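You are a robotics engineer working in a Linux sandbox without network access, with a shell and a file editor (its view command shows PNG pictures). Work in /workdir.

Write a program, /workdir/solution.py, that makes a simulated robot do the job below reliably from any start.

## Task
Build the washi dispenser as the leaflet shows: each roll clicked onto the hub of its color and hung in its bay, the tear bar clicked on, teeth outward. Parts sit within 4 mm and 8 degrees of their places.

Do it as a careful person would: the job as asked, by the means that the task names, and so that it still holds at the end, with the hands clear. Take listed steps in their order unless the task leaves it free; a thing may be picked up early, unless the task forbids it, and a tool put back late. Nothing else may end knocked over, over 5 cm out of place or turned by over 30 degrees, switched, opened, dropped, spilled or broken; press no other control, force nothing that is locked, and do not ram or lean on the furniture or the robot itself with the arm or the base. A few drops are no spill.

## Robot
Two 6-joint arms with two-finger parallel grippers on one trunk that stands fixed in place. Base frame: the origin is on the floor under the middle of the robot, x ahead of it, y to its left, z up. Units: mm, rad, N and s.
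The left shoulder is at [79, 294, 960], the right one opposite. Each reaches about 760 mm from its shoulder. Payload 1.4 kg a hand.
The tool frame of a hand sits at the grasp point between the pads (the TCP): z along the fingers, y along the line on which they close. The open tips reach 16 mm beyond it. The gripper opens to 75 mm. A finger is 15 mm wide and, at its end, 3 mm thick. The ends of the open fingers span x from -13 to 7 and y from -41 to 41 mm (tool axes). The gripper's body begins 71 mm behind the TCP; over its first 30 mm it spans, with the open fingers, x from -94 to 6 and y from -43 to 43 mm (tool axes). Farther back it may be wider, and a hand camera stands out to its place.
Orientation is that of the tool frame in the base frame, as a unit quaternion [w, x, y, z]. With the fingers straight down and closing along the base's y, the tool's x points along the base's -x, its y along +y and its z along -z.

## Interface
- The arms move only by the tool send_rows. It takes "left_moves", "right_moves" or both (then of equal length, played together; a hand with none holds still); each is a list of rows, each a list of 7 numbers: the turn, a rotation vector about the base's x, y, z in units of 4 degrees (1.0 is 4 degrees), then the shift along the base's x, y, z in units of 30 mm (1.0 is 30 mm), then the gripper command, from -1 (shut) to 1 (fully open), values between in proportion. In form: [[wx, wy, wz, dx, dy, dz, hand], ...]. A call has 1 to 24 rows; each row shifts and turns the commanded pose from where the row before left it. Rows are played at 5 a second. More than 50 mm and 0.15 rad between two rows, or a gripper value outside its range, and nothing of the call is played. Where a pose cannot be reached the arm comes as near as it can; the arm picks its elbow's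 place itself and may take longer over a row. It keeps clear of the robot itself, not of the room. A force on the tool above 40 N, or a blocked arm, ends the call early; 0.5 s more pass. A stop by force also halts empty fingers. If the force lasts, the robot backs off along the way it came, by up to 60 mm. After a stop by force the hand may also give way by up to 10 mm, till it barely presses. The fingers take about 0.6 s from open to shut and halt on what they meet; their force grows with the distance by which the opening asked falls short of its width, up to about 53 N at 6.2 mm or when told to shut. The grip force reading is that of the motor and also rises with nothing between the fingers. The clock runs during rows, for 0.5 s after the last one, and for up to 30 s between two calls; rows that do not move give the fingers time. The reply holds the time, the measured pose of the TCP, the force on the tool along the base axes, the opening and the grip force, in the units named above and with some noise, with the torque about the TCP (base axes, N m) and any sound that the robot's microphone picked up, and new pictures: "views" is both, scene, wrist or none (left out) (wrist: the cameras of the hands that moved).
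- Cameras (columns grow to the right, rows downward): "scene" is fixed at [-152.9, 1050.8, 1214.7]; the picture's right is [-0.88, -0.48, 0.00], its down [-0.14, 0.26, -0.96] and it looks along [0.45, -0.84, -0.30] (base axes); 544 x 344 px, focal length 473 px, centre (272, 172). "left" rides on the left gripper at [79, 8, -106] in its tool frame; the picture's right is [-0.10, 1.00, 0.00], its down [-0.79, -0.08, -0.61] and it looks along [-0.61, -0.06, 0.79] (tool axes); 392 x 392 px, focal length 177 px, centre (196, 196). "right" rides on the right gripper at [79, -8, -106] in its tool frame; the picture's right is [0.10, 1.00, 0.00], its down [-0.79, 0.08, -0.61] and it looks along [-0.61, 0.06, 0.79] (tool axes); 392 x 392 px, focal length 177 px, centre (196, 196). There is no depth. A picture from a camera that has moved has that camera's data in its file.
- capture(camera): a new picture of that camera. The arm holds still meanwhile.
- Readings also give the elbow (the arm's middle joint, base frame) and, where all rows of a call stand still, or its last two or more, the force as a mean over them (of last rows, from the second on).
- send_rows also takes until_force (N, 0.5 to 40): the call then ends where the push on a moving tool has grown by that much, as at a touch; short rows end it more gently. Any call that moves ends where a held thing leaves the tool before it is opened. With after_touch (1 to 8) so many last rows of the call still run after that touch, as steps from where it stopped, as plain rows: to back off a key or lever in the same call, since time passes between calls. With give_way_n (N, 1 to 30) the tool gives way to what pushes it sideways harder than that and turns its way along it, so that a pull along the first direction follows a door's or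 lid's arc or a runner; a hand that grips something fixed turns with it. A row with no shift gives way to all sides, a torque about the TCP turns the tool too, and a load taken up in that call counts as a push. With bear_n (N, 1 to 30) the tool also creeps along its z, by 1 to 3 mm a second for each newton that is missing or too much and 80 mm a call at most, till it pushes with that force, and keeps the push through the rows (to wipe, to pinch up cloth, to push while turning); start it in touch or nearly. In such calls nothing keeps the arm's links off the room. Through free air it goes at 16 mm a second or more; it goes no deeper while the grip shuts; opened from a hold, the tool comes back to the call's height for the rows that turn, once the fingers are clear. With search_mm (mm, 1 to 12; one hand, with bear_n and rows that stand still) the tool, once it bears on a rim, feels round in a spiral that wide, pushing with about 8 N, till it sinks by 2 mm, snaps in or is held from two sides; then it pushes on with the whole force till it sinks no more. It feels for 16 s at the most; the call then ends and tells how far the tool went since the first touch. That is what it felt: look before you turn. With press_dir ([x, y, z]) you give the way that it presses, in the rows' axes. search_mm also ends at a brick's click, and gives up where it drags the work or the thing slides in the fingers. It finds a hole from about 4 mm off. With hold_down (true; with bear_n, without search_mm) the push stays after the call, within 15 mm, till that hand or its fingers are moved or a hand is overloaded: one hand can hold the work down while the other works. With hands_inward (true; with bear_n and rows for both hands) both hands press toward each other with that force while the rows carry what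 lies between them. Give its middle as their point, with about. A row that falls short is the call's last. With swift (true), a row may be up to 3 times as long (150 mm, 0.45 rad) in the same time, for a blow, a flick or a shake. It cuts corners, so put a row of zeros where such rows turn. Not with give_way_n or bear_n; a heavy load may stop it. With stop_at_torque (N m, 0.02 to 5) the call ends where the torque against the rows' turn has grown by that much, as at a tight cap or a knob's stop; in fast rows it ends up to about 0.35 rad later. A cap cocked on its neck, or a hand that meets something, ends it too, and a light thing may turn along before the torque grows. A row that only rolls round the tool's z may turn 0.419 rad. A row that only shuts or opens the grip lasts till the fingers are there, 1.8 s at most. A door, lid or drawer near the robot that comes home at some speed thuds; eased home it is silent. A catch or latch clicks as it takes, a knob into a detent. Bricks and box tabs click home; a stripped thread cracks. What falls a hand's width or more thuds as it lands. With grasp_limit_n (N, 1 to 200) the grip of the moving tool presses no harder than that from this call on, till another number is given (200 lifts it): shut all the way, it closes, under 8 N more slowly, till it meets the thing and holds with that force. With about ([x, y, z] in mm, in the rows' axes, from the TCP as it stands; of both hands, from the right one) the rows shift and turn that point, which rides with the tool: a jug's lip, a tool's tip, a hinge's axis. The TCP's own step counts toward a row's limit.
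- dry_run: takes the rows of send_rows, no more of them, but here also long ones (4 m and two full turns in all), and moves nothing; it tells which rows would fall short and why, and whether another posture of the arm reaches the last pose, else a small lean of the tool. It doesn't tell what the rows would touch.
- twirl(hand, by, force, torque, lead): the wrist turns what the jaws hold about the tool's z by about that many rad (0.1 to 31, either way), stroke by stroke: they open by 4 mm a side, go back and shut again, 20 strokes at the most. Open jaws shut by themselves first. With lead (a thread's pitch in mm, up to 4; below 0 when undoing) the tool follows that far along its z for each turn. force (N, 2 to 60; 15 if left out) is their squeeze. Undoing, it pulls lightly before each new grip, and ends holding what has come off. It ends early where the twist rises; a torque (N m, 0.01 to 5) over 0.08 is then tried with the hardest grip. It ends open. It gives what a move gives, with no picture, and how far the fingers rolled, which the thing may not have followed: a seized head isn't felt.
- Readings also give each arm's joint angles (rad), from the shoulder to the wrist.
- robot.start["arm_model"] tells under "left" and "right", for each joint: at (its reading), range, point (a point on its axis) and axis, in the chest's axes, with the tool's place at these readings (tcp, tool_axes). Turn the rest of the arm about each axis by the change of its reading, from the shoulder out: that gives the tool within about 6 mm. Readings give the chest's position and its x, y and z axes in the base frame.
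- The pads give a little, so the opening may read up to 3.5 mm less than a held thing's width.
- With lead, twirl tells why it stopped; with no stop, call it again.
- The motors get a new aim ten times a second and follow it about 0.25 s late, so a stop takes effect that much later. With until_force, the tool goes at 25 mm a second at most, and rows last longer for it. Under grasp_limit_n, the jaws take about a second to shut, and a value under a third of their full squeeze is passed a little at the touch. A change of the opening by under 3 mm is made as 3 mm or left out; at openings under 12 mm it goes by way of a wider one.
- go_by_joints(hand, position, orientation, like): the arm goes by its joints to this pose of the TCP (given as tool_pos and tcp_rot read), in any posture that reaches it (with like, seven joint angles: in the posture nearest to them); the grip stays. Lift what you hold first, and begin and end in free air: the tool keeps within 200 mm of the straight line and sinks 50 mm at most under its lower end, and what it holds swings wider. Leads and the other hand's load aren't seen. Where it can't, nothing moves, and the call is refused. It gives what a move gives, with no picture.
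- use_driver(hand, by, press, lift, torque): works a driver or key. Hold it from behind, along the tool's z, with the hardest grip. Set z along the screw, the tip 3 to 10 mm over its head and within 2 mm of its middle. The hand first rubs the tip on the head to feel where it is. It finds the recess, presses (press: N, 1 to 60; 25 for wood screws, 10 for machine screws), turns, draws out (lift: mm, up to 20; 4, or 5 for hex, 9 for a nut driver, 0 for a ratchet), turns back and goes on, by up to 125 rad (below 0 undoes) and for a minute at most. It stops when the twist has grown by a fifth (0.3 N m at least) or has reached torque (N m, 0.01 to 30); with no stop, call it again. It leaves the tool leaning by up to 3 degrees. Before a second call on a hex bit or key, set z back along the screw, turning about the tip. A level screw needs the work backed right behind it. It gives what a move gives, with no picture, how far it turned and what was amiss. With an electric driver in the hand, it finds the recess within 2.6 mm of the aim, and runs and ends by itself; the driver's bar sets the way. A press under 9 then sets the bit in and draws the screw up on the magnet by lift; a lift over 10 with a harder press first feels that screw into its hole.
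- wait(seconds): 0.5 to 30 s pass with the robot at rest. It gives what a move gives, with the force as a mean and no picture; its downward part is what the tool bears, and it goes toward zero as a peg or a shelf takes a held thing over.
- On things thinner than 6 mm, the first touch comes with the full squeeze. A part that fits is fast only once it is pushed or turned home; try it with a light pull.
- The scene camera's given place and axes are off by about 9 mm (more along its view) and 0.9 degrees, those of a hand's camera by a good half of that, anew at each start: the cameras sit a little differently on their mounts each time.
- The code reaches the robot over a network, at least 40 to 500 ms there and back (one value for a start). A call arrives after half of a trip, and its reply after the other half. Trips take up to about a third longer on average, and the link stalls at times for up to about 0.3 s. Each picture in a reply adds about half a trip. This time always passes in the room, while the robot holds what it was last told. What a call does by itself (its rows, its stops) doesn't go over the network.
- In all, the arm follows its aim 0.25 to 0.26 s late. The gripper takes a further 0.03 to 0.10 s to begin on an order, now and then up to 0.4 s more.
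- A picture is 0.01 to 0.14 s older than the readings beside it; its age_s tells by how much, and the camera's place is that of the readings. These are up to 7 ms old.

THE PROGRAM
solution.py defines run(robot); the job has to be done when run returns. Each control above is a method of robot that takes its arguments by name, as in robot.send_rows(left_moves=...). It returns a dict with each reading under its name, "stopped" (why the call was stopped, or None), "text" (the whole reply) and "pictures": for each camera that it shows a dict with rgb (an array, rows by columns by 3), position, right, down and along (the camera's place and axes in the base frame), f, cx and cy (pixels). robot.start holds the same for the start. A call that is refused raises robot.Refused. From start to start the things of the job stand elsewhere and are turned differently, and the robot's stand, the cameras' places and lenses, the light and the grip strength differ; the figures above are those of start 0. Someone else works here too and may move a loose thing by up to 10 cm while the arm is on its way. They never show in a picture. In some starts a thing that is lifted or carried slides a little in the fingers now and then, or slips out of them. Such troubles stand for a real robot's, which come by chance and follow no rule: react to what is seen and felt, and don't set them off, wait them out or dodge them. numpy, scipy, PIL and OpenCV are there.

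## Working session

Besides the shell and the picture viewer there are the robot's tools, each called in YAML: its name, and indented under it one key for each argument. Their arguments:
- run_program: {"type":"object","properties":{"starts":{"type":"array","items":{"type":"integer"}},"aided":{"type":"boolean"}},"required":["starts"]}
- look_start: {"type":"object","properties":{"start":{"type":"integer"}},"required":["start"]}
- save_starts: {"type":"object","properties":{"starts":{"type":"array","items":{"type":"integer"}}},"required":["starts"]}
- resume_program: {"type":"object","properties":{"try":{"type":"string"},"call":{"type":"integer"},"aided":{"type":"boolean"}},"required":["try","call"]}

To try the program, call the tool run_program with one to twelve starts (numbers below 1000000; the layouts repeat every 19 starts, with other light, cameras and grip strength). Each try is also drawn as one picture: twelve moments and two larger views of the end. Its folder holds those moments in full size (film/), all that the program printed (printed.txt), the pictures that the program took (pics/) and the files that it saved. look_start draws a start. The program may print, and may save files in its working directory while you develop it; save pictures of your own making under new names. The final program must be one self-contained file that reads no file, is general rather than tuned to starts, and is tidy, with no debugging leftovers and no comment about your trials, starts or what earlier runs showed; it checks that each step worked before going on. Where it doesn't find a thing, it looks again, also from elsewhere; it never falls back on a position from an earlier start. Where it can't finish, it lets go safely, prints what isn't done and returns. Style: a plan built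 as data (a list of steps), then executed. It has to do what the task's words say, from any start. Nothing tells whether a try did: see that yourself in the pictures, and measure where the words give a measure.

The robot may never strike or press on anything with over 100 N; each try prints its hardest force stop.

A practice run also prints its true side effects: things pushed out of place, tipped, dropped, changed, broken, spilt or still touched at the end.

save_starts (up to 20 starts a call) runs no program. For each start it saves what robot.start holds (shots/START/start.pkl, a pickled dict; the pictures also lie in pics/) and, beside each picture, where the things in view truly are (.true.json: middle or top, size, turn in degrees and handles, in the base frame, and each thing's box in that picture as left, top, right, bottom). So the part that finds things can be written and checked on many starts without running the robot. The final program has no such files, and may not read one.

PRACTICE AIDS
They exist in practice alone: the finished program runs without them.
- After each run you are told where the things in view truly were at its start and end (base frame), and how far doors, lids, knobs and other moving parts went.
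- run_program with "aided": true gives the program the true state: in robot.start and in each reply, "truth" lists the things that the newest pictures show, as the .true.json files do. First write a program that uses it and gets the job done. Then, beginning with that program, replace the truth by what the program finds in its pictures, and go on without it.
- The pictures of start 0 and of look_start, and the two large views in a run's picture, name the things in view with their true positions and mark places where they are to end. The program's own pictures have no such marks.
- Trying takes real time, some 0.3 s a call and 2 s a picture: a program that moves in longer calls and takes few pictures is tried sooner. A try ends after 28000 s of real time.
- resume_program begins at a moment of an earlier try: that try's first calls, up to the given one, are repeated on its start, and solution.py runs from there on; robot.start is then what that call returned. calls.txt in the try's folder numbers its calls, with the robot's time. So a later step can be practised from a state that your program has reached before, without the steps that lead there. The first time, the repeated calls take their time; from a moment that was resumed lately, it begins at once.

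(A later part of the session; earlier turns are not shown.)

```bash
cd /workdir; cat src/60_bench.py src/65_grips.py
```

```text
# ---------------------------------------------------------------- the bench: what is where, and how to move among it

COLOURS = ("pink", "yellow", "green", "purple")     # the leaflet's bays, from the left as seen from the rail
LEAFLET = Shape([prism([(185, -8), (280, 257), (420, 257), (420, -8)], (-600, 600))[:, [1, 0, 2]]])
SURVEY = (((-30, 230), 0, 0, 300), ((70, 230), 35, 10, 270), ((-70, 150), -35, -10, 250),
          ((-50, 30), 30, -5, 260), ((80, 60), -15, 15, 260))      # target, swing, lean, distance
SEEN = 0.5          # the least quality at which a thing counts as found


def raised(T, by):
    return shifted(T, Z * by)


def backed(T, by):
    return shifted(T, -T[:3, 2] * by)


def between(A, B, step):
    d = gap(B, A)
    count = int(max(norm(d[:3]), 70 * norm(d[3:])) / step) + 1
    return [nudged(A, d * t / count) for t in range(1, count + 1)]


def alike(thing, A, B, mm, degrees):
    """Whether two poses of the thing are that near; a round thing may be turned about its axis."""
    angle = np.arccos(np.clip(A[:3, 2] @ B[:3, 2], -1, 1)) if thing.round else norm(gap(A, B)[3:])
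    return norm(A[:3, 3] - B[:3, 3]) < mm and np.degrees(angle) < degrees


class Bench:
    def __init__(self, robot):
        place = rough_mat_place(robot.start)
        self.arms = [Arm(robot, side, place) for side in ("left", "right")]
        self.holder, self.stand = Thing("holder", "wood", HOLDER), Thing("stand", "wood", STAND)
        self.bar = Thing("tear bar", "red", BAR)
        self.hubs = {c: Thing(c + " hub", c, HUB) for c in COLOURS}
        self.rolls = {c: Thing(c + " roll", c, ROLL) for c in COLOURS}
        self.things = [self.holder, self.stand, self.bar, *self.hubs.values(), *self.rolls.values()]
        self.homes = {self.hubs[c]: pose(about(Y, 90), AXLE + X * BAY_PITCH * (i - 1.5)) for i, c in enumerate(COLOURS)}
        self.homes[self.bar] = pose(p=RAIL)
        self.parked, self.swings = set(), itertools.cycle((0, 25, -25))

    def other(self, arm):
        return self.arms[arm is self.arms[0]]

    def bearer(self, thing):
        return next((arm for arm in self.arms if arm.held is thing), None)

    def at_home(self, part):
        known = part in self.homes and part.T is not None and self.stand.T is not None and not self.bearer(part)
        return known and alike(part, part.T, self.stand.T @ self.homes[part], 3, 6)

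    def place(self, thing, T):
        """Notes where a thing is; what sits on the stand goes with it."""
        for part in filter(self.at_home, self.homes if thing is self.stand else ()):
            part.T = T @ inv(thing.T) @ part.T
        thing.T, thing.missing = T, False

    def lying(self, without=()):
        """The shapes and poses of the things on the table whose place is known."""
        return [(thing.shape, thing.T) for thing in self.things
                if thing.T is not None and thing not in without and not self.bearer(thing)]

    # ---- room to move

    def room_around(self, W, obstacles):
        """The distance of points from the table and these obstacles, exact up to 25 mm."""
        room = np.full(W.shape[:-1], 25.0)
        for shape, T in obstacles + [(LEAFLET, np.eye(4))]:
            corners = apply(T, shape.corners)
            near = ((W > corners.min(0) - 25) & (W < corners.max(0) + 25)).all(-1)
            if near.any():
                room[near] = np.minimum(room[near], shape.distance(apply(inv(T), W[near])))
        return room

    def clearance(self, arm, poses, opening, without=(), load=None, partner=True, slack=0):
        """For each tool pose, the room that is left beyond a safe margin around the hand and its load."""
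        points = hand(round(opening)).skin
        margins = np.interp(points[:, 2], (-70, 0), (7, 0.5))
        if load:
            points = np.r_[points, apply(load[1], load[0].shape.skin)]
            margins = np.r_[margins, np.zeros(len(points) - len(margins))]
        obstacles, other = self.lying(without), self.other(arm)
        if partner:
            obstacles.append((hand(round(other.width)), other.tool))
        if partner and other.held:
            obstacles.append((other.held.shape, other.tool @ other.hold))
        W = apply_all(poses, points)
        room = np.minimum(W[..., 2] + slack * (points[:, 2] > 0), self.room_around(W, obstacles))
        return np.minimum((room - margins).min(1), 18)

    def way_up(self, arm, E, level):
        """Two tool poses: one straight above E, and one at the level, leaning and drawn in if the arm needs that."""
        rise, least = max(0, level - E[2, 3]), min(0.02, arm.room([E])[0] - 0.005)
        inward = unit((arm.shoulder - E[:3, 3]) * [1, 1, 0])
        for straight, pull, lean in [(rise, 0, 0), *itertools.product((25, 10, 0), (0, 30, 70), (0, 12, 25, -12))]:
            above = raised(E, min(rise, straight))
            top = nudged(raised(E, rise), np.r_[pull * inward, np.cross(Z, inward) * np.radians(lean)])
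            if arm.room(between(E, above, 20) + between(above, top, 20)).min() > least:
                return [above, top]
        return None

    def passable(self, arm, way, opening, ends, without=()):
        """Whether the arm reaches all of a way, with ever more room around the hand away from its two ends."""
        load = (arm.held, arm.hold) if arm.held else None
        dense = [S for P, Q in zip(way, way[1:]) for S in between(P, Q, 12)]
        if arm.room(dense).min() < min(0.01, arm.room(ends).min() - 0.01):
            return False
        rooms = self.clearance(arm, ends, opening, load=load)
        needed = [min(norm(S[:3, 3] - E[:3, 3]) / 6 + room for E, room in zip(ends, rooms)) for S in dense]
        return (self.clearance(arm, dense, opening, without, load) >= np.minimum(needed, 9) - 0.5).all()

    def route(self, arm, T, opening):
        """The lowest free way to T, as tool poses; on a long way it passes over any small part that may have been moved."""
        ends = [arm.tool, T]
        lowest = min(E[2, 3] for E in ends)
        if norm((ends[0] - T)[:2, 3]) > 60 and arm.held is not self.stand:
            depths = [E[2, 3] - apply(E @ arm.hold, arm.held.shape.corners)[:, 2].min() for E in ends] if arm.held else [50]
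            lowest = max(lowest, 35 + max(depths))
        crowded = [norm((E - self.other(arm).tool)[:3, 3]) < 150 for E in ends]
        for more, back in itertools.product((0, 10, 20, 35, 55, 80, 120, 170), (0, 50, 100) if any(crowded) else (0,)):
            A, B = (backed(E, back * near) for E, near in zip(ends, crowded))
            up, down = self.way_up(arm, A, lowest + more), self.way_up(arm, B, lowest + more)
            if up and down:
                across = up + arm.way(up[1], down[1]) + down[:1]
                if self.passable(arm, across, opening, ends) and all(
                        self.passable(arm, way, opening, ends, self.things) for way in ([ends[0], A, up[0]], [down[0], B, T])):
                    dbg('travel', arm.side, T[:3, 3], 'level', round(lowest + more), len(across), back, *['bent' for w in (up, down) if not np.allclose(*w)])
                    return [A] * bool(back) + across + [B] * bool(back)
        raise Trouble("no free way for the %s hand" % arm.side)

    def travel(self, arm, T, opening=None, share=False):
        """Takes the hand to T; unless the two are to share the room, the other one makes way."""
        if not share:
            self.park(self.other(arm))
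        self.parked.discard(arm)
        opening = arm.width if arm.held else opening or arm.opening
        way = self.route(arm, T, opening)
        arm.trim = np.zeros(6)
        if not arm.held:
            if opening > arm.opening and arm.tool[2, 3] < min(85, way[0][2, 3]):
                arm.go(way[:1], step=22)
            arm.opening = opening
        arm.go(way + [T, T], step=22 if arm.held else 35)

    def park(self, arm):
        if arm not in self.parked:
            s = 1 if arm.side == "left" else -1
            spot = [330, 330 * s, 850] if arm.held else [300, 420 * s, 950]
            self.travel(arm, inv(arm.to_base) @ pose(aim(15 * s), spot), share=True)
            self.parked.add(arm)

    # ---- looking

    def sight(self, thing, pics):
        twins = [(twin.shape, twin.T) for twin in self.things if thing.round and twin.colour == thing.colour and twin.sure
                 and not self.bearer(twin) and thing.T is not None and norm(twin.p - thing.p) > 45]
        return Sight(thing, pics, self.lying([thing]), twins)

    def search(self, thing, pics, within=None):
        """Finds the thing anywhere in the pictures, or within that distance of where it was."""
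        T, quality = self.sight(thing, pics).search()
        dbg('search', thing.name, T is not None and T[:3, 3], T is not None and T[:3, 2 if thing.round else 0], round(quality, 2))
        thing.sure = quality > SEEN and (within is None or norm(T[:3, 3] - thing.p) < within)
        if thing.sure:
            self.place(thing, T)
        return thing.sure

    def confirm(self, thing, pics):
        """Refines the thing's pose if the pictures show it about where it was."""
        if thing.T is None:
            return False
        flat = thing.T[2, 2] > 0.9999
        T, quality = self.sight(thing, pics).refine(thing.T, (LYING if flat else ANYHOW) * [0.1, 0.1, 0.2, 0.15, 0.15, 0.1])
        dbg('confirm', thing.name, T[:3, 3], 'moved', gap(T, thing.T) / spread(1, 1), round(quality, 2))
        thing.sure = quality > (0.8 if thing.shape is WHEEL else 1) * SEEN and norm(T[:3, 3] - thing.p) < 6
        if thing.sure:
            self.place(thing, T)
        return thing.sure

    def sweep(self, arm, swing):
        """Pictures of this arm's half of the mat."""
        s, pics = 1 if arm.side == "left" else -1, []
        for (x, y), turned, lean, distance in SURVEY:
            p = np.array([x, s * y, 0.0])
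            views = [arm.vantage(p, arm.radial(p) + s * turned + swing, lean + more, distance) for more in range(0, 45, 5)]
            for T in [T for T, room in zip(views, arm.room(views)) if room > 0.12][:1]:
                self.travel(arm, T, FULL_OPENING)
                pics.append(arm.look())
        return [pic for pic in pics if pic.located]

    def survey(self):
        swing = next(self.swings)
        pics = [pic for arm in self.arms for pic in self.sweep(arm, swing)]
        for thing in self.things:
            if not self.bearer(thing) and not (thing.sure and self.confirm(thing, pics)):
                self.search(thing, pics)

    def vantages(self, arm, p, distance):
        """Two reachable views of a point from different sides."""
        options = list(itertools.product(range(-90, 91, 15), (0, 10, 20, 30, 40), (1, 1.25)))
        views = np.array([arm.vantage(p, arm.radial(p) + swing, lean, distance * far) for swing, lean, far in options])
        swing, lean, far = np.array(options).T
        score = -lean / 30 - 4 * far - 100 * (arm.room(views) < 0.1) - 100 * (views[:, 2, 3] < 80)
        score -= 100 * (self.clearance(arm, views, FULL_OPENING, load=arm.held and (arm.held, arm.hold), partner=False) < 8)
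        if self.stand.T is not None and STAND.distance(apply(inv(self.stand.T), p[None]))[0] > 10:
            eyes = apply(inv(self.stand.T), (views @ arm.mount)[:, :3, 3])
            score -= 5 * STAND.hides(eyes, apply(inv(self.stand.T), p), 8)
        first = np.argmax(score - np.abs(swing - 30) / 30)
        second = np.argmax(score - np.abs(np.abs(swing - swing[first]) - 60) / 20 - np.abs(swing) / 90)
        return [views[i] for i in (first, second) if score[i] > -50]

    def close_ups(self, thing):
        arm = min(self.arms, key=lambda arm: norm((thing.p - arm.shoulder)[:2]) + 100 * bool(arm.held) + 50 * (arm in self.parked))
        pics = []
        for T in self.vantages(arm, thing.p + 25 * Z * (thing is self.stand), 215 if thing is self.stand else 190):
            self.travel(arm, T, FULL_OPENING)
            pics.append(arm.look())
        return pics

    def inspect(self, thing):
        """Looks at a thing from close by, and all over the mat if it is no longer there."""
        for everywhere in (False, False, True, True, True):
            if everywhere or thing.T is None:
                self.survey()
                if not thing.sure:
                    continue
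            pics, was = self.close_ups(thing), thing.p
            self.review(pics, thing)
            if self.search(thing, pics) and norm(thing.p - was) < 30:
                return pics
        thing.missing = True
        raise Trouble("cannot find the " + thing.name)

    def showing(self, thing, pics):
        """Those of the pictures in which a good part of the thing should show."""
        sight = self.sight(thing, pics)
        return [pic for pic in pics if pic.inside(pic.project(thing.p), 15)
                and len(sight.outline(pic, thing.T)) > (0.15 if thing.shape is WHEEL else 0.3) * len(thing.shape.edges)]

    def review(self, pics, but=None):
        """Finds again any thing that should show in these pictures but has been moved."""
        for thing in self.things:
            if thing is not but and thing.T is not None and not self.bearer(thing):
                shown = self.showing(thing, pics)
                overlap = self.sight(thing, shown).overlap(thing.T) if shown else 1
                if overlap < (0.75 if thing is self.stand else 0.3):
                    dbg('review', thing.name, overlap)
                    if not (self.confirm(thing, pics) or self.search(thing, pics, within=120)):
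                        thing.missing |= overlap < (0.6 if thing is self.stand else 0.12)


# ---------------------------------------------------------------- grips

# tool: the hand's pose in the thing's frame; hold: the thing's pose in the hand once the fingers have closed
Grip = namedtuple("Grip", "tool hold width opening cost")
SPINS = np.array([pose(about(Z, a)) for a in range(0, 360, 15)])
LEANS = (-10, 0, 10, 20, 30, 37)
GOOD_REACH = 0.12   # rad left in every joint
UNFIT = -50         # any merit below this rules an option out


def grip_at(R, point, width, cost, skew=0):
    """The pads at a point, 5 mm behind the tips. A skew grip turns the thing into line as it closes."""
    square, tool = (pose(S, np.asarray(point, float) - S @ [-1.0, 0, TIP - 5]) for S in (R, about(Z, skew) @ R))
    return Grip(tool, inv(square), width, min(FULL_OPENING, width + 17 + 0.9 * abs(skew)), cost)


def turned(grip, T):
    return grip._replace(tool=T @ grip.tool, hold=grip.hold @ inv(T))


def spun(thing, grips):
    return [turned(grip, spin) for grip in grips for spin in SPINS] if thing.round else grips


def tip_drop(lean):
    """How far the tips' lowest corner lies under the pads."""
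    return 5 * np.cos(np.radians(lean)) + 7 * abs(np.sin(np.radians(lean)))


def rim_grips(width, lowest):
    return [grip_at(aim(0, lean), Z * (lowest + tip_drop(lean)), width, ((lean - 8) / 18) ** 2) for lean in LEANS]


def face_grips(width, radius, cost):
    """By both faces, with the tips at this radius."""
    return [grip_at(R @ aim(0), R @ Z * (radius + 5), width, cost) for R in (about(X, 90), about(X, -90))]


def bar_grips(skews):
    return [grip_at(aim(yaw, lean), (x, -1.6, 1.3 + tip_drop(lean)), 17.2,
                    ((lean - 5) / 18) ** 2 + (x / 30) ** 2 + abs(skew) / 4, skew)
            for x in (-50, -25, 0, 25, 50) for lean in (*LEANS, 44) for yaw in (0, 180) for skew in skews]


def stand_grips():
    """By the rail, or by the horn of a divider."""
    rail = [(yaw, RAIL + [x, 0, -5], 14.0) for yaw in (0, 180) for x in (-30, 0, 30)]
    horns = [(yaw, np.array([x, AXLE[1] + y, DIVIDER_TOP - 6]), 10.0)
             for yaw in (90, -90) for x in BAY_PITCH * np.arange(-2, 3) for y in (-12.5, 12.5)]
    return [grip_at(aim(yaw, lean), point, width, (lean / 30) ** 2 + norm(point) / 60)
            for yaw, point, width in rail + horns for lean in (0, 15, 30, 42)]


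FROM_ABOVE = {HUB: rim_grips(28.2, -5), ROLL: rim_grips(44, -5.3), WHEEL: rim_grips(44, -5.3), BAR: bar_grips([0])}
OTHERWISE = {HUB: [turned(grip, FLIP) for grip in rim_grips(37, 2)] + face_grips(19, 9, 0),
             ROLL: face_grips(15, 13, 0),
             WHEEL: [turned(grip, FLIP) for grip in rim_grips(44, -5.3)] + face_grips(19, 10, 0) + face_grips(18, 14, 3),
             BAR: bar_grips([-45, -30, -15, 15, 30, 45])}


def all_grips(thing):
    return FROM_ABOVE[thing.shape] + OTHERWISE[thing.shape]


def merit(room, clear=9):
    """Zero for ample room in the joints and around the hand; minus infinity where either is lacking."""
    good = -3 * (1 - np.clip(room / 0.3, 0, 1)) ** 2 - 3 * (1 - np.clip(clear / 7, 0, 1)) ** 2
    return np.where((room > 0.04) & (clear > -1.5), good, -np.inf)


def apart(first, first_opening, second, second_opening):
    """The room between two hands at these poses, beyond a safe margin."""
    rooms = []
    for T, a, b in ((inv(second) @ first, first_opening, second_opening), (inv(first) @ second, second_opening, first_opening)):
        points = hand(round(a)).skin
        rooms.append((hand(round(b)).distance(apply(T, points)) - np.interp(points[:, 2], (-70, 0), (8, 1.5))).min())
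    return min(rooms)


class Planner:
    """Chooses grips, goals and places; moves nothing."""

    def __init__(self, bench):
        self.bench = bench
        self.chance, self.variety = np.random.default_rng(0), 0      # after a failure, other choices get a turn

    def rate(self, arm, tools, opening, without, along_fingers=False):
        """How well the hand can come to each of these poses, straight down or along its fingers."""
        tools = np.array(tools)
        ways = np.array([[backed(T, d) if along_fingers else raised(T, d) for d in (0, 12, 40)] for T in tools])
        room = arm.room(ways[:, ::2].reshape(-1, 4, 4)).reshape(-1, 2).min(1)
        clear, ok = np.full(len(tools), -9.0), room > 0.04
        if ok.any():
            clear[ok] = self.bench.clearance(arm, ways[ok].reshape(-1, 4, 4), opening, without,
                                             partner=False, slack=6).reshape(-1, 3).min(1)
        eyes = (arm.to_base @ tools @ arm.mount)[:, :3, 3]
        return merit(room, clear) - 100 * (eyes[:, 0] < 215)

    def best_goal(self, arm, thing, hold, width, goals, onto=None):
        """The best of the thing's goal poses for this hold, the earlier ones preferred, and its merit."""
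        poses = (np.array(goals)[:, None] @ (SPINS if thing.round else SPINS[:1])).reshape(-1, 4, 4)
        rating = self.rate(arm, poses @ inv(hold), width + 8, (thing, onto))
        rating -= np.repeat(np.arange(len(goals)), len(poses) // len(goals)) * 0.7
        return poses[rating.argmax()], rating.max()

    def ready_grips(self, thing, goals, onto):
        """For each arm, the grips by which it can take the thing to a goal."""
        grips = FROM_ABOVE[thing.shape] + (OTHERWISE[thing.shape] if thing.round else [])
        rated = {arm: [g._replace(cost=g.cost - self.best_goal(arm, thing, g.hold, g.width, goals, onto)[1]) for g in grips]
                 for arm in self.bench.arms}
        limit = min(-UNFIT, 2.2 + min(g.cost for some in rated.values() for g in some))
        dbg('ready', thing.name, [(arm.side, [round(float(g.cost), 1) for g in some if g.cost < limit][:8]) for arm, some in rated.items()])
        return {arm: [g for g in some if g.cost < limit] for arm, some in rated.items()}

    def choose(self, thing, offers):
        """The arm and grip that best suit the thing where it lies."""
        options, without = [(UNFIT, None, None)], [] if thing is self.bench.stand else [thing]
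        for arm, grips in offers.items():
            grips = spun(thing, grips)
            for opening in {grip.opening for grip in grips}:
                some = [grip for grip in grips if grip.opening == opening]
                rating = self.rate(arm, [thing.T @ grip.tool for grip in some], opening, without, along_fingers=True)
                rating += self.variety * self.chance.random(len(some))
                options += [(r - grip.cost, arm, grip) for r, grip in zip(rating, some)]
        for rating, arm, grip in sorted(options, key=lambda option: -option[0]):
            closed = thing.T @ grip.tool @ grip.hold if arm else thing.T
            if np.allclose(closed, thing.T) or self.bench.room_around(
                    apply(closed, thing.shape.skin), self.bench.lying([thing])).min() > 3:
                break
        dbg('choose', thing.name, round(rating, 2), arm and (arm.side, round(grip.cost, 1), grip.width, grip.opening, grip.tool[:3, 2], grip.tool[:3, 3]))
        return arm, grip

    def resting_place(self, arm, takers):
        """A free place on the mat where this hand can set its load upright and one of the takers can pick it up."""
        thing, bench = arm.held, self.bench
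        floor = -thing.shape.bounds[0, 2]
        spots = [pose(about(Z, yaw), p) for p in box(range(-140, 121, 20), range(-240, 241, 20), (floor,))
                 for yaw in ([0] if thing.round else range(0, 360, 15))]
        outline = circle(22, 8 - floor)[::4, :3] if thing.round else line((-75, -2, 8), (75, -2, 8), 12)[:, :3]
        free = bench.room_around(apply_all(spots, outline), bench.lying()).min(1)
        spots, free = np.array(spots)[free > 14], free[free > 14]
        spins = SPINS[::2] if thing.round else SPINS[:1]

        def reach(who, tools):
            room = who.room((spots[:, None, None] @ spins[:, None] @ np.array(tools)).reshape(-1, 4, 4))
            return merit(room.reshape(len(spots), -1, len(tools)).max(1))

        onward = np.full(len(spots), -np.inf)
        for taker, grips in takers.items():
            grips = sorted(grips, key=lambda grip: grip.cost)[:8]
            if grips and len(spots):
                onward = np.maximum(onward, (reach(taker, [g.tool for g in grips]) - [g.cost for g in grips]).max(1))
        if not np.isfinite(onward).any():
            return None
        rating = onward + reach(arm, [inv(arm.hold)])[:, 0] + free / 8 - norm(spots[:, :2, 3] - arm.tool[:2, 3], axis=1) / 500
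        best = UNFIT, None
        for i in np.argsort(-rating)[:25]:
            if rating[i] > best[0]:
                goal, own = self.best_goal(arm, thing, arm.hold, arm.width, [spots[i]])
                theirs = max(self.rate(taker, [spots[i] @ g.tool for g in spun(thing, grips[:8])], grips[0].opening, (), True).max()
                             for taker, grips in takers.items() if grips)
                best = max(best, (rating[i] + own + theirs, goal), key=lambda option: option[0])
        dbg('rest', thing.name, round(best[0], 2), best[1] is not None and best[1][:3, 3])
        return best[1]

    def meeting_place(self, giver, grips):
        """Where the load is best held out to the other hand, and which of the grips that one takes."""
        bench, taker, first = self.bench, self.bench.other(giver), inv(giver.hold)
        grips, width = spun(giver.held, grips), giver.width
        room = [min([apart(first, width, backed(g.tool, d), g.opening) for d in (0, 15, 35)]
                    + [apart(backed(first, d), width + 10, g.tool, g.width) for d in (0, 15, 35)]) for g in grips]
        grips = [grip._replace(cost=grip.cost + 2 * max(0, 1 - r / 4)) for grip, r in zip(grips, room) if r > 0]
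        places = self.chance.uniform((-130, -160, 55), (90, 160, 150), (6000, 3))
        turns = Rotation.from_quat(self.chance.normal(size=(40000, 4))).as_matrix()
        options = []
        for grip in sorted(grips, key=lambda grip: grip.cost)[:24]:
            pointing = np.maximum((turns @ first[:3, 2])[:, 2], (turns @ grip.tool[:3, 2])[:, 2])
            some = turns[pointing < -0.3][:len(places)]
            poses = np.tile(np.eye(4), (len(some), 1, 1))
            poses[:, :3, :3], poses[:, :3, 3] = some, places[:len(some)]
            poses = poses[giver.room(poses @ first) > 0.1] if len(poses) else poses
            if len(poses):
                room = np.min([giver.room(poses @ first), giver.room(poses @ backed(first, 45)),
                               taker.room(poses @ grip.tool), taker.room(poses @ backed(grip.tool, 50))], 0)
                rating = merit(room) - poses[:, 2, 3] / 60 - grip.cost
                options += [(rating[i], poses[i], grip) for i in np.argsort(-rating)[:60] if rating[i] > UNFIT]
        for rating, T, grip in sorted(options, key=lambda option: -option[0]):
            ways = ((giver, [T @ first], width + 10, (giver.held, giver.hold)),
                    (taker, [T @ grip.tool, T @ backed(grip.tool, 50)], grip.opening, None))
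            if all(bench.clearance(arm, poses, opening, load=load, partner=False).min() > 10
                   and (arm.to_base @ poses[-1] @ arm.mount)[0, 3] > 215 for arm, poses, opening, load in ways):
                dbg('pass', len(grips), len(options), round(rating, 2), T[:3, 3], 'axis', T[:3, 2], 'giver', (T @ first)[:3, 2], 'taker', (T @ grip.tool)[:3, 2])
                return T, grip
        return None, None

    def stand_room(self, places):
        """For each place of the stand, the least room in the joints for hanging the wheels and fitting the bar."""
        bench = self.bench
        hanger = max(bench.arms, key=lambda arm: norm(arm.shoulder - bench.holder.p))

        def room(arms, home, tools):
            poses = (places[:, None] @ home @ np.array(tools)).reshape(-1, 4, 4)
            return np.max([arm.room(poses).reshape(len(places), -1).max(1) for arm in arms], 0)

        upright = [g.tool for g in spun(bench.hubs[COLOURS[0]], face_grips(19, 10, 0)) if g.tool[0, 2] > 0.95]
        central = [g.tool for g in FROM_ABOVE[BAR] if g.cost < 1.5]
        return np.min([room([hanger], home, upright) if part.round else room(bench.arms, home, central)
                       for part, home in bench.homes.items() if not bench.at_home(part) or not part.round], 0)

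    def leaves_free(self, place, part, margin=0):
        """Whether a hand could get at the part with the finished dispenser at this place."""
        bench, dispenser = copy.copy(self.bench), Thing("dispenser", "wood", DISPENSER)
        if bench.bearer(part) or STAND.distance(apply(inv(bench.stand.T), part.p[None]))[0] < 15 or norm(part.p - place[:3, 3]) > 260:
            return True
        dispenser.T = shifted(place, margin * unit((part.p - place[:3, 3]) * [1, 1, 0]))
        bench.things = [dispenser, bench.holder, bench.bar] + [
            thing for thing in bench.things if part.round and thing.round and not bench.at_home(thing)]
        return Planner(bench).choose(part, {arm: all_grips(part) for arm in bench.arms})[0] is not None

    def better_stand_place(self, arm, grip, parts, least_room):
        """A free place for the stand, near by, with the work on it in reach and the way to these parts open."""
        bench, now = self.bench, self.bench.stand.T
        moves = box(range(-240, 241, 15), range(-240, 241, 15), range(-90, 91, 15))
        places = np.tile(now, (len(moves), 1, 1))
        places[:, :3, :3] = turn(Z * np.radians(moves[:, 2:])) @ now[:3, :3]
        places[:, :2, 3] += moves[:, :2]
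        footprint = apply_all(places, box(np.linspace(-71, 71, 7), np.linspace(-50, 50, 5), (7,)))
        ok = (np.abs(footprint[..., :2]) < MAT).all((1, 2)) & (arm.room(places @ grip.tool) > 0.15)
        places, moves = places[ok], moves[ok]
        others = bench.lying([bench.stand, *filter(bench.at_home, bench.homes)])
        free = bench.room_around(footprint[ok], others).min(1)
        places, moves, free = places[free > 12], moves[free > 12], free[free > 12]
        if not len(places):
            return None
        room = np.minimum(self.stand_room(places), 0.25)
        rating = np.where(room > least_room, 1000 * room + 6 * free - norm(moves, axis=1) / 2, -np.inf)
        for _ in range(40):
            i = rating.argmax()
            if np.isinf(rating[i]):
                break
            if self.rate(arm, [places[i] @ grip.tool], grip.opening, [bench.stand, *bench.homes])[0] > UNFIT and all(
                    self.leaves_free(places[i], part, 10) for part in parts):
                dbg('stand to', moves[i], room[i], free[i])
                return places[i]
            rating[np.abs(moves - moves[i]).max(1) < 16] = -np.inf
        return None
```

```bash
cd /workdir; cat src/70_hands.py src/80_job.py; cat dev/rec.py dev/mk.sh dev/d.sh dev/none.py
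```

```text
# ---------------------------------------------------------------- taking, passing and putting things

IN_THE_PADS = np.array([1, 0.2, 1, 0.01, 0.05, 0.01])     # doubt of a hold, in the tool's axes


def squared(hold, meant):
    """A hold as the flat pads leave it: free to differ from the one meant only within their plane."""
    return nudged(meant, gap(hold, meant) * [1, 0, 1, 0, 1, 0])


class Hands:
    def __init__(self, bench):
        self.bench, self.planner = bench, Planner(bench)

    def grasp(self, arm, thing, grip):
        """Closes the fingers on a thing that lies still."""
        bench = self.bench
        bench.travel(arm, backed(thing.T @ grip.tool, 40), grip.opening)
        if not bench.confirm(thing, [arm.look()]):
            raise Trouble("the %s is not where it was" % thing.name)
        tool = thing.T @ grip.tool
        arm.settle(backed(tool, 22), 0.7)
        arm.go([tool, tool], step=8)
        if norm(gap(arm.tool, tool)[:3]) > 4:
            raise Trouble("something is in the way of the fingers")
        arm.settle(tool, 1.1, tries=2)
        dbg('at grip', gap(arm.tool, tool) / spread(1, 1), arm.force)
        self.close(arm, thing, grip)

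    def close(self, arm, thing, grip):
        arm.grip(0, rest=5)
        dbg('closed', arm.width, grip.width, arm.reply[arm.side + '_grip_force'], arm.force)
        if not -4.5 < arm.width - grip.width < 2.5:
            arm.grip(grip.opening)
            raise Trouble("the fingers did not close on the " + thing.name)

    def take(self, arm, thing, grip, riders=()):
        self.grasp(arm, thing, grip)
        for part in riders:
            part.T = None
        arm.bear(thing, squared(inv(arm.tool) @ thing.T @ grip.tool @ grip.hold, grip.hold))
        arm.go([raised(arm.tool, 16)], step=8)
        self.feel(arm, arm.look())

    def feel(self, arm, pic):
        """Measures how the load sits in the fingers; tells whether it has slid."""
        thing, was = arm.held, arm.hold
        if arm.width < 6:
            raise Trouble("the %s has slipped out" % thing.name)
        others = [(shape, inv(pic.tool) @ T) for shape, T in self.bench.lying()]
        sight = Sight(thing, [pic.placed(pic.mount)], others)
        hold, quality = sight.refine(arm.settled_hold, IN_THE_PADS)
        if quality < 0.6 or not alike(thing, hold, arm.settled_hold, 1.5, 3):
            tilts = (0,) if thing.round and abs(was[1, 2]) > 0.9 else (-0.3, 0, 0.3)
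            starts = [nudged(was, np.array([x, 0, z, 0, a, 0])) for x in (-7, 0, 7) for z in (-3, 4, 11) for a in tilts]
            tries = [sight.refine(T, 4 * IN_THE_PADS) for T in starts + [hold]]
            hold, quality = max([(hold, quality + 0.03)] + tries, key=lambda found: found[1])
        dbg('feel', thing.name, hold[:3, 3], gap(hold, was) / spread(1, 1), round(quality, 2), arm.width)
        note('feel', hold=hold, shape=thing.name)
        if quality < 0.4:
            raise Trouble("the %s does not show in the fingers" % thing.name)
        if not alike(thing, hold, arm.settled_hold, 1.5, 3):
            arm.settled_hold = hold
        arm.hold = hold
        return not alike(thing, hold, was, 2, 3)

    def release(self, arm, by=10):
        arm.held.T = arm.tool @ arm.hold
        arm.held = None
        arm.grip(min(FULL_OPENING, arm.width + by))
        arm.go([backed(arm.tool, 35)], step=12)

    def set_down(self, arm, takers):
        """Puts the load where one of the takers can get it; tells whether there was such a place."""
        thing, goal = arm.held, self.planner.resting_place(arm, takers)
        if goal is None:
            return False
        self.bench.travel(arm, raised(goal, 20) @ inv(arm.hold))
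        pic = arm.look()
        self.bench.review([pic])
        if not self.feel(arm, pic):
            T = goal @ inv(arm.hold)
            arm.settle(raised(T, 12), 1.5)
            self.lower(arm, T, 12, 1)
            self.release(arm, 13)
            self.bench.inspect(thing)
        return True

    def hand_over(self, giver, grips):
        """The other hand takes the load by one of these grips; tells whether there was a way to."""
        bench, taker, thing = self.bench, self.bench.other(giver), giver.held
        T, grip = self.planner.meeting_place(giver, grips)
        if grip is None:
            return False
        bench.travel(giver, T @ inv(giver.hold))
        if self.feel(giver, giver.look()):
            return True
        bench.travel(taker, backed(giver.tool @ giver.hold @ grip.tool, 45), grip.opening, share=True)
        seen = giver.tool @ giver.hold
        for back in (22, 0):
            pic = taker.look()
            others = bench.lying() + [(fingers(round(giver.width)), giver.tool)]
            seen, quality = Sight(thing, [pic], others).refine(seen, spread(1.5 if pic.located else 3, 1.5))
            dbg('offered', pic.located, gap(seen, giver.tool @ giver.hold) / spread(1, 1), round(quality, 2))
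            if quality < 0.4:
                raise Trouble("the %s does not show between the fingers" % thing.name)
            taker.settle(backed(seen @ grip.tool, back), 0.8)
        self.close(taker, thing, grip)
        taker.bear(thing, squared(inv(taker.tool) @ seen, grip.hold))
        giver.held = None
        giver.grip(giver.width + 11)
        giver.go([backed(giver.tool, 45)], step=12)
        bench.park(giver)
        self.feel(taker, taker.look())
        return True

    def bring(self, thing, base, places):
        """Gets the thing into a hand, and a hold, by which it can go to one of these places on the base."""
        bench, planner, onto = self.bench, self.planner, base if base.round else None
        for _ in range(7):
            goals = [base.T @ place for place in places]
            ready = planner.ready_grips(thing, goals, onto)
            if not any(ready.values()):
                raise Trouble("the place for the %s is out of reach" % thing.name)
            if not bench.bearer(thing):
                detours = {arm: [g._replace(cost=5 + 0.3 * g.cost + 2 * (not ready[bench.other(arm)] and thing.round))
                                 for g in all_grips(thing)] for arm in ready}
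                arm, grip = planner.choose(thing, {arm: ready[arm] + detours[arm] for arm in ready})
                if arm is None:
                    raise Trouble("no hand can get at the " + thing.name)
                self.take(arm, thing, grip)
            arm = bench.bearer(thing)
            other = bench.other(arm)
            like = [g for g in ready[arm] if norm(gap(inv(arm.hold), g.tool)[:3]) < 14 or thing.round]
            if any(arm.hold[:3, 2] @ g.hold[:3, 2] > 0.97 for g in like) and planner.best_goal(
                    arm, thing, arm.hold, arm.width, goals, onto)[1] > UNFIT:
                return arm
            upright = FROM_ABOVE[thing.shape]
            if not (self.set_down(arm, ready) or thing.round and self.hand_over(arm, ready[other])
                    or self.set_down(arm, {other: upright}) or thing.round and self.hand_over(arm, upright)):
                raise Trouble("the %s cannot be got into a better hold" % thing.name)
        raise Trouble("the %s cannot be got into the right hold" % thing.name)

    def align(self, arm, base, places, high, low):
        """Holds the load just above one of the places on the base; returns the tool's pose at that place."""
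        bench, thing, place = self.bench, arm.held, None
        for _ in range(7):
            fresh = place is None
            if fresh:
                goal, rating = self.planner.best_goal(arm, thing, arm.hold, arm.width, [base.T @ p for p in places],
                                                      base if base.round else None)
                if rating < UNFIT:
                    raise Trouble("the %s has slid too far in the fingers" % thing.name)
                place = inv(base.T) @ goal
                dbg('goal', thing.name, round(rating, 2), place[:3, 3], 'tool z', (goal @ inv(arm.hold))[:3, 2])
                bench.travel(arm, raised(goal, high) @ inv(arm.hold))
            pic = arm.look()
            slid = self.feel(arm, pic)
            if (fresh or not base.round) and not bench.confirm(base, [pic]):
                raise Trouble("the %s is not where it was" % base.name)
            T = base.T @ place @ inv(arm.hold)
            miss = gap(arm.tool @ arm.hold, raised(base.T @ place, low))
            dbg('above', pic.located, miss / spread(1, 1))
            if slid:
                place = None
                continue
            if fresh or norm(miss / [1, 1, 3, 0.03, 0.03, 0.012]) > 1:
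                arm.settle(raised(T, low))
            if not fresh and norm(miss / spread(3, 2)) < 1:
                return T
        raise Trouble("the %s cannot be held steady over its place" % thing.name)

    def lower(self, arm, T, height, beyond):
        """Goes down to T in short moves, and wriggles where the load catches."""
        for level in np.linspace(height, -beyond, int(np.ceil((height + beyond) / 5)) + 1)[1:]:
            arm.go([raised(T, level)] * 2, step=5)
            dbg('lower', round(level), gap(arm.tool, T) / spread(1, 1), arm.force)
            for radius in (1.5, 2.5, 3.5, None):
                if arm.tool[2, 3] - T[2, 3] < max(level, 0) + 3.3:
                    break
                if radius is None:
                    arm.go([raised(T, height)], step=6)
                    raise Trouble("the %s does not go in" % arm.held.name)
                arm.go([shifted(T, p) for p in circle(radius, level - 1)[:, :3]] + [raised(T, level)] * 2)
                dbg('wriggle', radius, gap(arm.tool, T) / spread(1, 1), arm.force)

    def press(self, arm, T):
        """Pushes the load down, harder and harder, till it is heard to snap home."""
        for depth in range(6, 31, 3):
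            heard = arm.snapped
            if not arm.follow([raised(T, -depth)] * 3, step=5) or heard:
                break
            dbg('press', depth, gap(arm.tool, T) / spread(1, 1), arm.force)
        arm.go([T], step=6)
        if not arm.snapped:
            raise Trouble("the %s did not click home" % arm.held.name)

    def recover(self):
        """After trouble: notes what has slipped out, and gets the hands clear of the work."""
        for arm in sorted(self.bench.arms, key=lambda arm: bool(arm.held)):
            arm.grip(arm.opening, rest=2)
            if arm.held and arm.width < 6:
                arm.held.T, arm.held.sure, arm.held.missing = arm.tool @ arm.hold, False, True
                arm.held.T[2, 3], arm.held = 15, None
            if not arm.held and arm.opening == 0:
                arm.grip(min(FULL_OPENING, arm.width + 10))
            if arm not in self.bench.parked and arm.tool[2, 3] < 110:
                way = self.bench.way_up(arm, arm.tool, arm.tool[2, 3] + 30) if arm.held else None
                arm.follow(way or [backed(arm.tool, 40)], step=10)


# ---------------------------------------------------------------- the job

SEATS = [pose(p=p) for p in box((-HOLE, HOLE), (-HOLE, HOLE), (SEAT,))]
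TRIES = 7

Step = namedtuple("Step", "text work done arguments")


class Job:
    def __init__(self, robot):
        self.bench = Bench(robot)
        self.hands = Hands(self.bench)
        self.bar_clicked = self.checked = False

    def find_parts(self):
        for thing in self.bench.things:
            if thing.missing:
                self.bench.inspect(thing)

    def parts_found(self):
        return not any(thing.missing for thing in self.bench.things)

    def look_for(self, thing):
        """Makes sure where a thing is, with no other thing left in a hand."""
        self.empty_hands(but=thing)
        if not self.bench.bearer(thing):
            self.bench.inspect(thing)

    def empty_hands(self, but=None):
        for arm in self.bench.arms:
            if arm.held and arm.held is not but:
                self.put_aside(arm)

    def put_aside(self, arm):
        if arm.held is self.bench.stand:
            return self.let_go(arm)
        upright = FROM_ABOVE[arm.held.shape]
        for _ in range(4):
            if arm.held and not self.hands.set_down(arm, {taker: upright for taker in self.bench.arms}):
                self.hands.hand_over(arm, upright)
                arm = self.bench.other(arm)

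    # ---- the stand

    def place_stand(self, part):
        """Sets the stand elsewhere if the work on it is at the end of the arms' reach or it bars the way to a part."""
        bench, planner, stand = self.bench, self.hands.planner, self.bench.stand
        for moves_left in (2, 1, 0):
            if bench.bearer(stand):
                self.let_go(bench.bearer(stand))
            if not stand.sure:
                bench.inspect(stand)
            if not moves_left:
                return
            room = planner.stand_room(stand.T[None])[0]
            barred = [thing for thing in (part, bench.bar) if not planner.leaves_free(stand.T, thing)]
            dbg('stand room', room, [thing.name for thing in barred])
            wishes = [(parts, least_room) for wanted, parts, least_room in (
                (barred or room < GOOD_REACH, [part, bench.bar], GOOD_REACH),
                (room < GOOD_REACH, [part], min(room + 0.2, GOOD_REACH)),
                (part in barred, [part], min(room, GOOD_REACH) - 0.05),
                (part in barred, [part], -np.inf)) if wanted]
            if not wishes:
                return
            arm, grip = planner.choose(stand, {arm: stand_grips() for arm in bench.arms if not arm.held})
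            places = (planner.better_stand_place(arm, grip, *wish) for wish in wishes if arm)
            place = next((place for place in places if place is not None), None)
            if place is None:
                return
            self.carry_stand(arm, grip, place)

    def carry_stand(self, arm, grip, place):
        bench, hands, stand = self.bench, self.hands, self.bench.stand
        riders = list(filter(bench.at_home, bench.homes))
        hands.take(arm, stand, grip, riders)
        bench.travel(arm, raised(place, 14) @ inv(arm.hold))
        hands.feel(arm, arm.look())
        arm.settle(raised(place, 12) @ inv(arm.hold), 1.5)
        hands.lower(arm, place @ inv(arm.hold), 12, 1)
        hands.release(arm, 12)
        stand.T, stand.sure = place, False
        for part in riders:
            part.T = place @ bench.homes[part]

    # ---- hubs and rolls

    def elbow_room(self, p, colour):
        """The distance from a point to the nearest hub or roll of another colour."""
        return min(norm(p - thing.p) for thing in self.bench.things if thing.round and thing.colour != colour)

    def hub_seated(self, colour):
        hub, holder = self.bench.hubs[colour], self.bench.holder
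        return hub.shape is WHEEL or (hub.sure and not self.bench.bearer(hub) and self.elbow_room(hub.p, colour) > 42
                                      and any(alike(hub, hub.T, holder.T @ seat, 3, 4) for seat in SEATS))

    def seat_hub(self, colour):
        bench, hands, hub, holder = self.bench, self.hands, self.bench.hubs[colour], self.bench.holder
        self.place_stand(hub)
        if not holder.sure:
            bench.inspect(holder)
        self.look_for(hub)
        if self.hub_seated(colour):
            return
        middle = (bench.arms[0].shoulder + holder.p) / 2
        room = [self.elbow_room(apply(holder.T, seat[:3, 3]), colour) for seat in SEATS]
        ranks = [norm((holder.T @ seat)[:3, 3] - middle) / 4 - min(r, 65) for seat, r in zip(SEATS, room)]
        seats = [SEATS[i] for i in np.argsort(ranks) if room[i] > 44]
        if not seats:
            raise Trouble("no hole of the holder is free")
        arm = hands.bring(hub, holder, seats)
        hands.lower(arm, hands.align(arm, holder, seats, 16, 9), 9, 2.5)
        hands.release(arm, 13)
        bench.inspect(hub)
        if not self.hub_seated(colour):
            raise Trouble("the %s does not stand in the holder" % hub.name)

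    def roll_clicked(self, colour):
        return self.bench.hubs[colour].shape is WHEEL

    def click_roll(self, colour):
        bench, hands, hub, roll = self.bench, self.hands, self.bench.hubs[colour], self.bench.rolls[colour]
        self.place_stand(roll)
        self.look_for(roll)
        arm = hands.bring(roll, hub, [np.eye(4)])
        T = hands.align(arm, hub, [np.eye(4)], 45, 26)
        arm.snapped = False
        hands.lower(arm, T, 26, 2)
        hands.press(arm, T)
        bench.things.remove(roll)
        hub.name, hub.shape, arm.held = colour + " roll on its hub", WHEEL, hub
        arm.go([raised(T, 20)], step=6)
        hands.feel(arm, arm.look())

    def wheel_hung(self, colour):
        return self.bench.at_home(self.bench.hubs[colour])

    def hang_wheel(self, colour):
        bench, hands, wheel, stand = self.bench, self.hands, self.bench.hubs[colour], self.bench.stand
        self.place_stand(wheel)
        self.look_for(wheel)
        if self.wheel_hung(colour):
            return
        places = [raised(bench.homes[wheel], up) for up in (4, 6, 8, 10)]
        arm = hands.bring(wheel, stand, places)
        hands.lower(arm, hands.align(arm, stand, places, 42, 35), 35, 0)
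        hands.release(arm, 9)
        wheel.T = stand.T @ bench.homes[wheel]
        pics = bench.close_ups(stand)
        if not (bench.confirm(stand, pics) and bench.confirm(wheel, pics) and self.wheel_hung(colour)):
            bench.inspect(wheel)
        if not self.wheel_hung(colour):
            raise Trouble("the %s does not hang in its bay" % wheel.name)

    # ---- the tear bar

    def bar_fitted(self):
        return self.bar_clicked and self.bench.at_home(self.bench.bar)

    def fit_bar(self):
        bench, hands, bar, stand = self.bench, self.hands, self.bench.bar, self.bench.stand
        self.place_stand(bar)
        self.look_for(bar)
        if self.bar_fitted():
            return
        arm = hands.bring(bar, stand, [bench.homes[bar]])
        T = hands.align(arm, stand, [bench.homes[bar]], 17, 11)
        arm.snapped = False
        hands.lower(arm, T, 11, 2)
        hands.press(arm, T)
        self.bar_clicked = True
        hands.release(arm)
        bar.T = stand.T @ bench.homes[bar]

    # ---- the end

    def check_all(self):
        bench = self.bench
        pics = bench.inspect(bench.stand)
        for part in bench.homes:
            if not bench.confirm(part, pics):
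                bench.inspect(part)
            dbg('final', part.name, apply(inv(bench.stand.T), part.p) - bench.homes[part][:3, 3], bench.at_home(part))
        self.checked = all(map(bench.at_home, bench.homes))

    def all_checked(self):
        return self.checked

    def finish(self):
        """Lets go of whatever is still held, and takes both hands away."""
        self.attempt(self.empty_hands)
        for arm in self.bench.arms:
            if arm.held:
                self.attempt(self.let_go, arm)
        for arm in sorted(self.bench.arms, key=lambda arm: arm in self.bench.parked):
            self.attempt(self.bench.park, arm)

    def let_go(self, arm):
        lowest = apply(arm.tool @ arm.hold, arm.held.shape.corners)[:, 2].min()
        arm.follow([raised(arm.tool, -lowest)], step=5, until_force=8)
        arm.held.sure = False
        self.hands.release(arm)

    def attempt(self, action, *arguments):
        try:
            action(*arguments)
        except (Trouble, self.bench.arms[0].robot.Refused) as trouble:
            print("Trouble:", trouble)
            dbg('TROUBLE', trouble)
            self.hands.recover()


def make_plan():
    plan = [Step("find the parts", Job.find_parts, Job.parts_found, ())]
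    for colour in COLOURS:
        plan += [Step("stand the %s hub in the holder" % colour, Job.seat_hub, Job.hub_seated, (colour,)),
                 Step("click the %s roll onto its hub" % colour, Job.click_roll, Job.roll_clicked, (colour,)),
                 Step("hang the %s roll in its bay" % colour, Job.hang_wheel, Job.wheel_hung, (colour,))]
    return plan + [Step("click the tear bar on", Job.fit_bar, Job.bar_fitted, ()),
                   Step("check the dispenser", Job.check_all, Job.all_checked, ())]


def run(robot):
    """Always works on the first step of the plan that is not seen to be done."""
    job, plan, failures = Job(robot), make_plan(), Counter()
    for _ in range(5 * len(plan)):
        step = next((step for step in plan if not step.done(job, *step.arguments)), None)
        if step is None or failures[step] == TRIES:
            break
        dbg('STEP', step.text, job.bench.arms[0].reply['time_s'])
        job.hands.planner.variety = min(failures[step], 2)
        if failures[step] in (3, 5):
            job.attempt(job.empty_hands)
        job.attempt(step.work, job, *step.arguments)
        failures[step] += not step.done(job, *step.arguments)
    job.finish()
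    if step is None:
        print("The dispenser is built.")
    else:
        print("Not done:", "; ".join(step.text for step in plan[plan.index(step):]))


# ---- development recorder
import pickle as _pk, traceback as _tb
np.set_printoptions(precision=2, suppress=True, linewidth=200)
_LOG = []
class _Rec:
    def __init__(s, r):
        s._r = r; s.start = r.start; s.Refused = r.Refused; _LOG.append(('start', {}, r.start))
    def __getattr__(s, name):
        f = getattr(s._r, name)
        def g(**kw):
            r = f(**kw); _LOG.append((name, kw, r))
            extra = {k: v for k, v in r.items() if v is not None and not any(w in k for w in ('tool_pos', 'tcp_rot', 'wrist_', '_width', 'grip_force', 'joint angles', 'elbow', 'chest', 'time_s', 'text', 'pictures', 'truth', 'mean force', 'mean torque', 'joints allow', 'taken'))}
            if extra: dbg('EXTRA', extra)
            return r
        return g
_out = open('dbg.txt', 'w')
def dbg(*a): print('c%d' % sum(not n.startswith('note') for n, _, _ in _LOG[1:]), *a, file=_out, flush=True)
def note(tag, **kw): _LOG.append(('note:' + tag, kw, {}))
_look = Arm.look
def _look2(s, *a, **k):
    pic = _look(s, *a, **k); note('pic', side=s.side, T=pic.T, located=pic.located, mount=s.mount, reading=s.reading, width=s.width, model=s.model, to_base=s.to_base, things=[(t.name, t.T) for b in _B for t in b.things]); return pic
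Arm.look = _look2
_B = []
_init = Bench.__init__
def _init2(s, r): _init(s, r); _B.append(s)
Bench.__init__ = _init2
_run = run
def run(robot):
    try: _run(_Rec(robot))
    except Exception: dbg(_tb.format_exc()); print(_tb.format_exc()[-300:])
    finally: _pk.dump(_LOG, open('log.pkl', 'wb'))
cd /workdir; cat src/*.py $1 dev/rec.py > solution.py; python3 -m pyflakes solution.py 2>/dev/null | head; python3 -m py_compile solution.py
# usage: d.sh run start pattern
sed 's/np.float64//g' /workdir/runs/$1_start$2/dbg.txt | grep -a "${3:-.}" | cut -c1-${4:-190}
```

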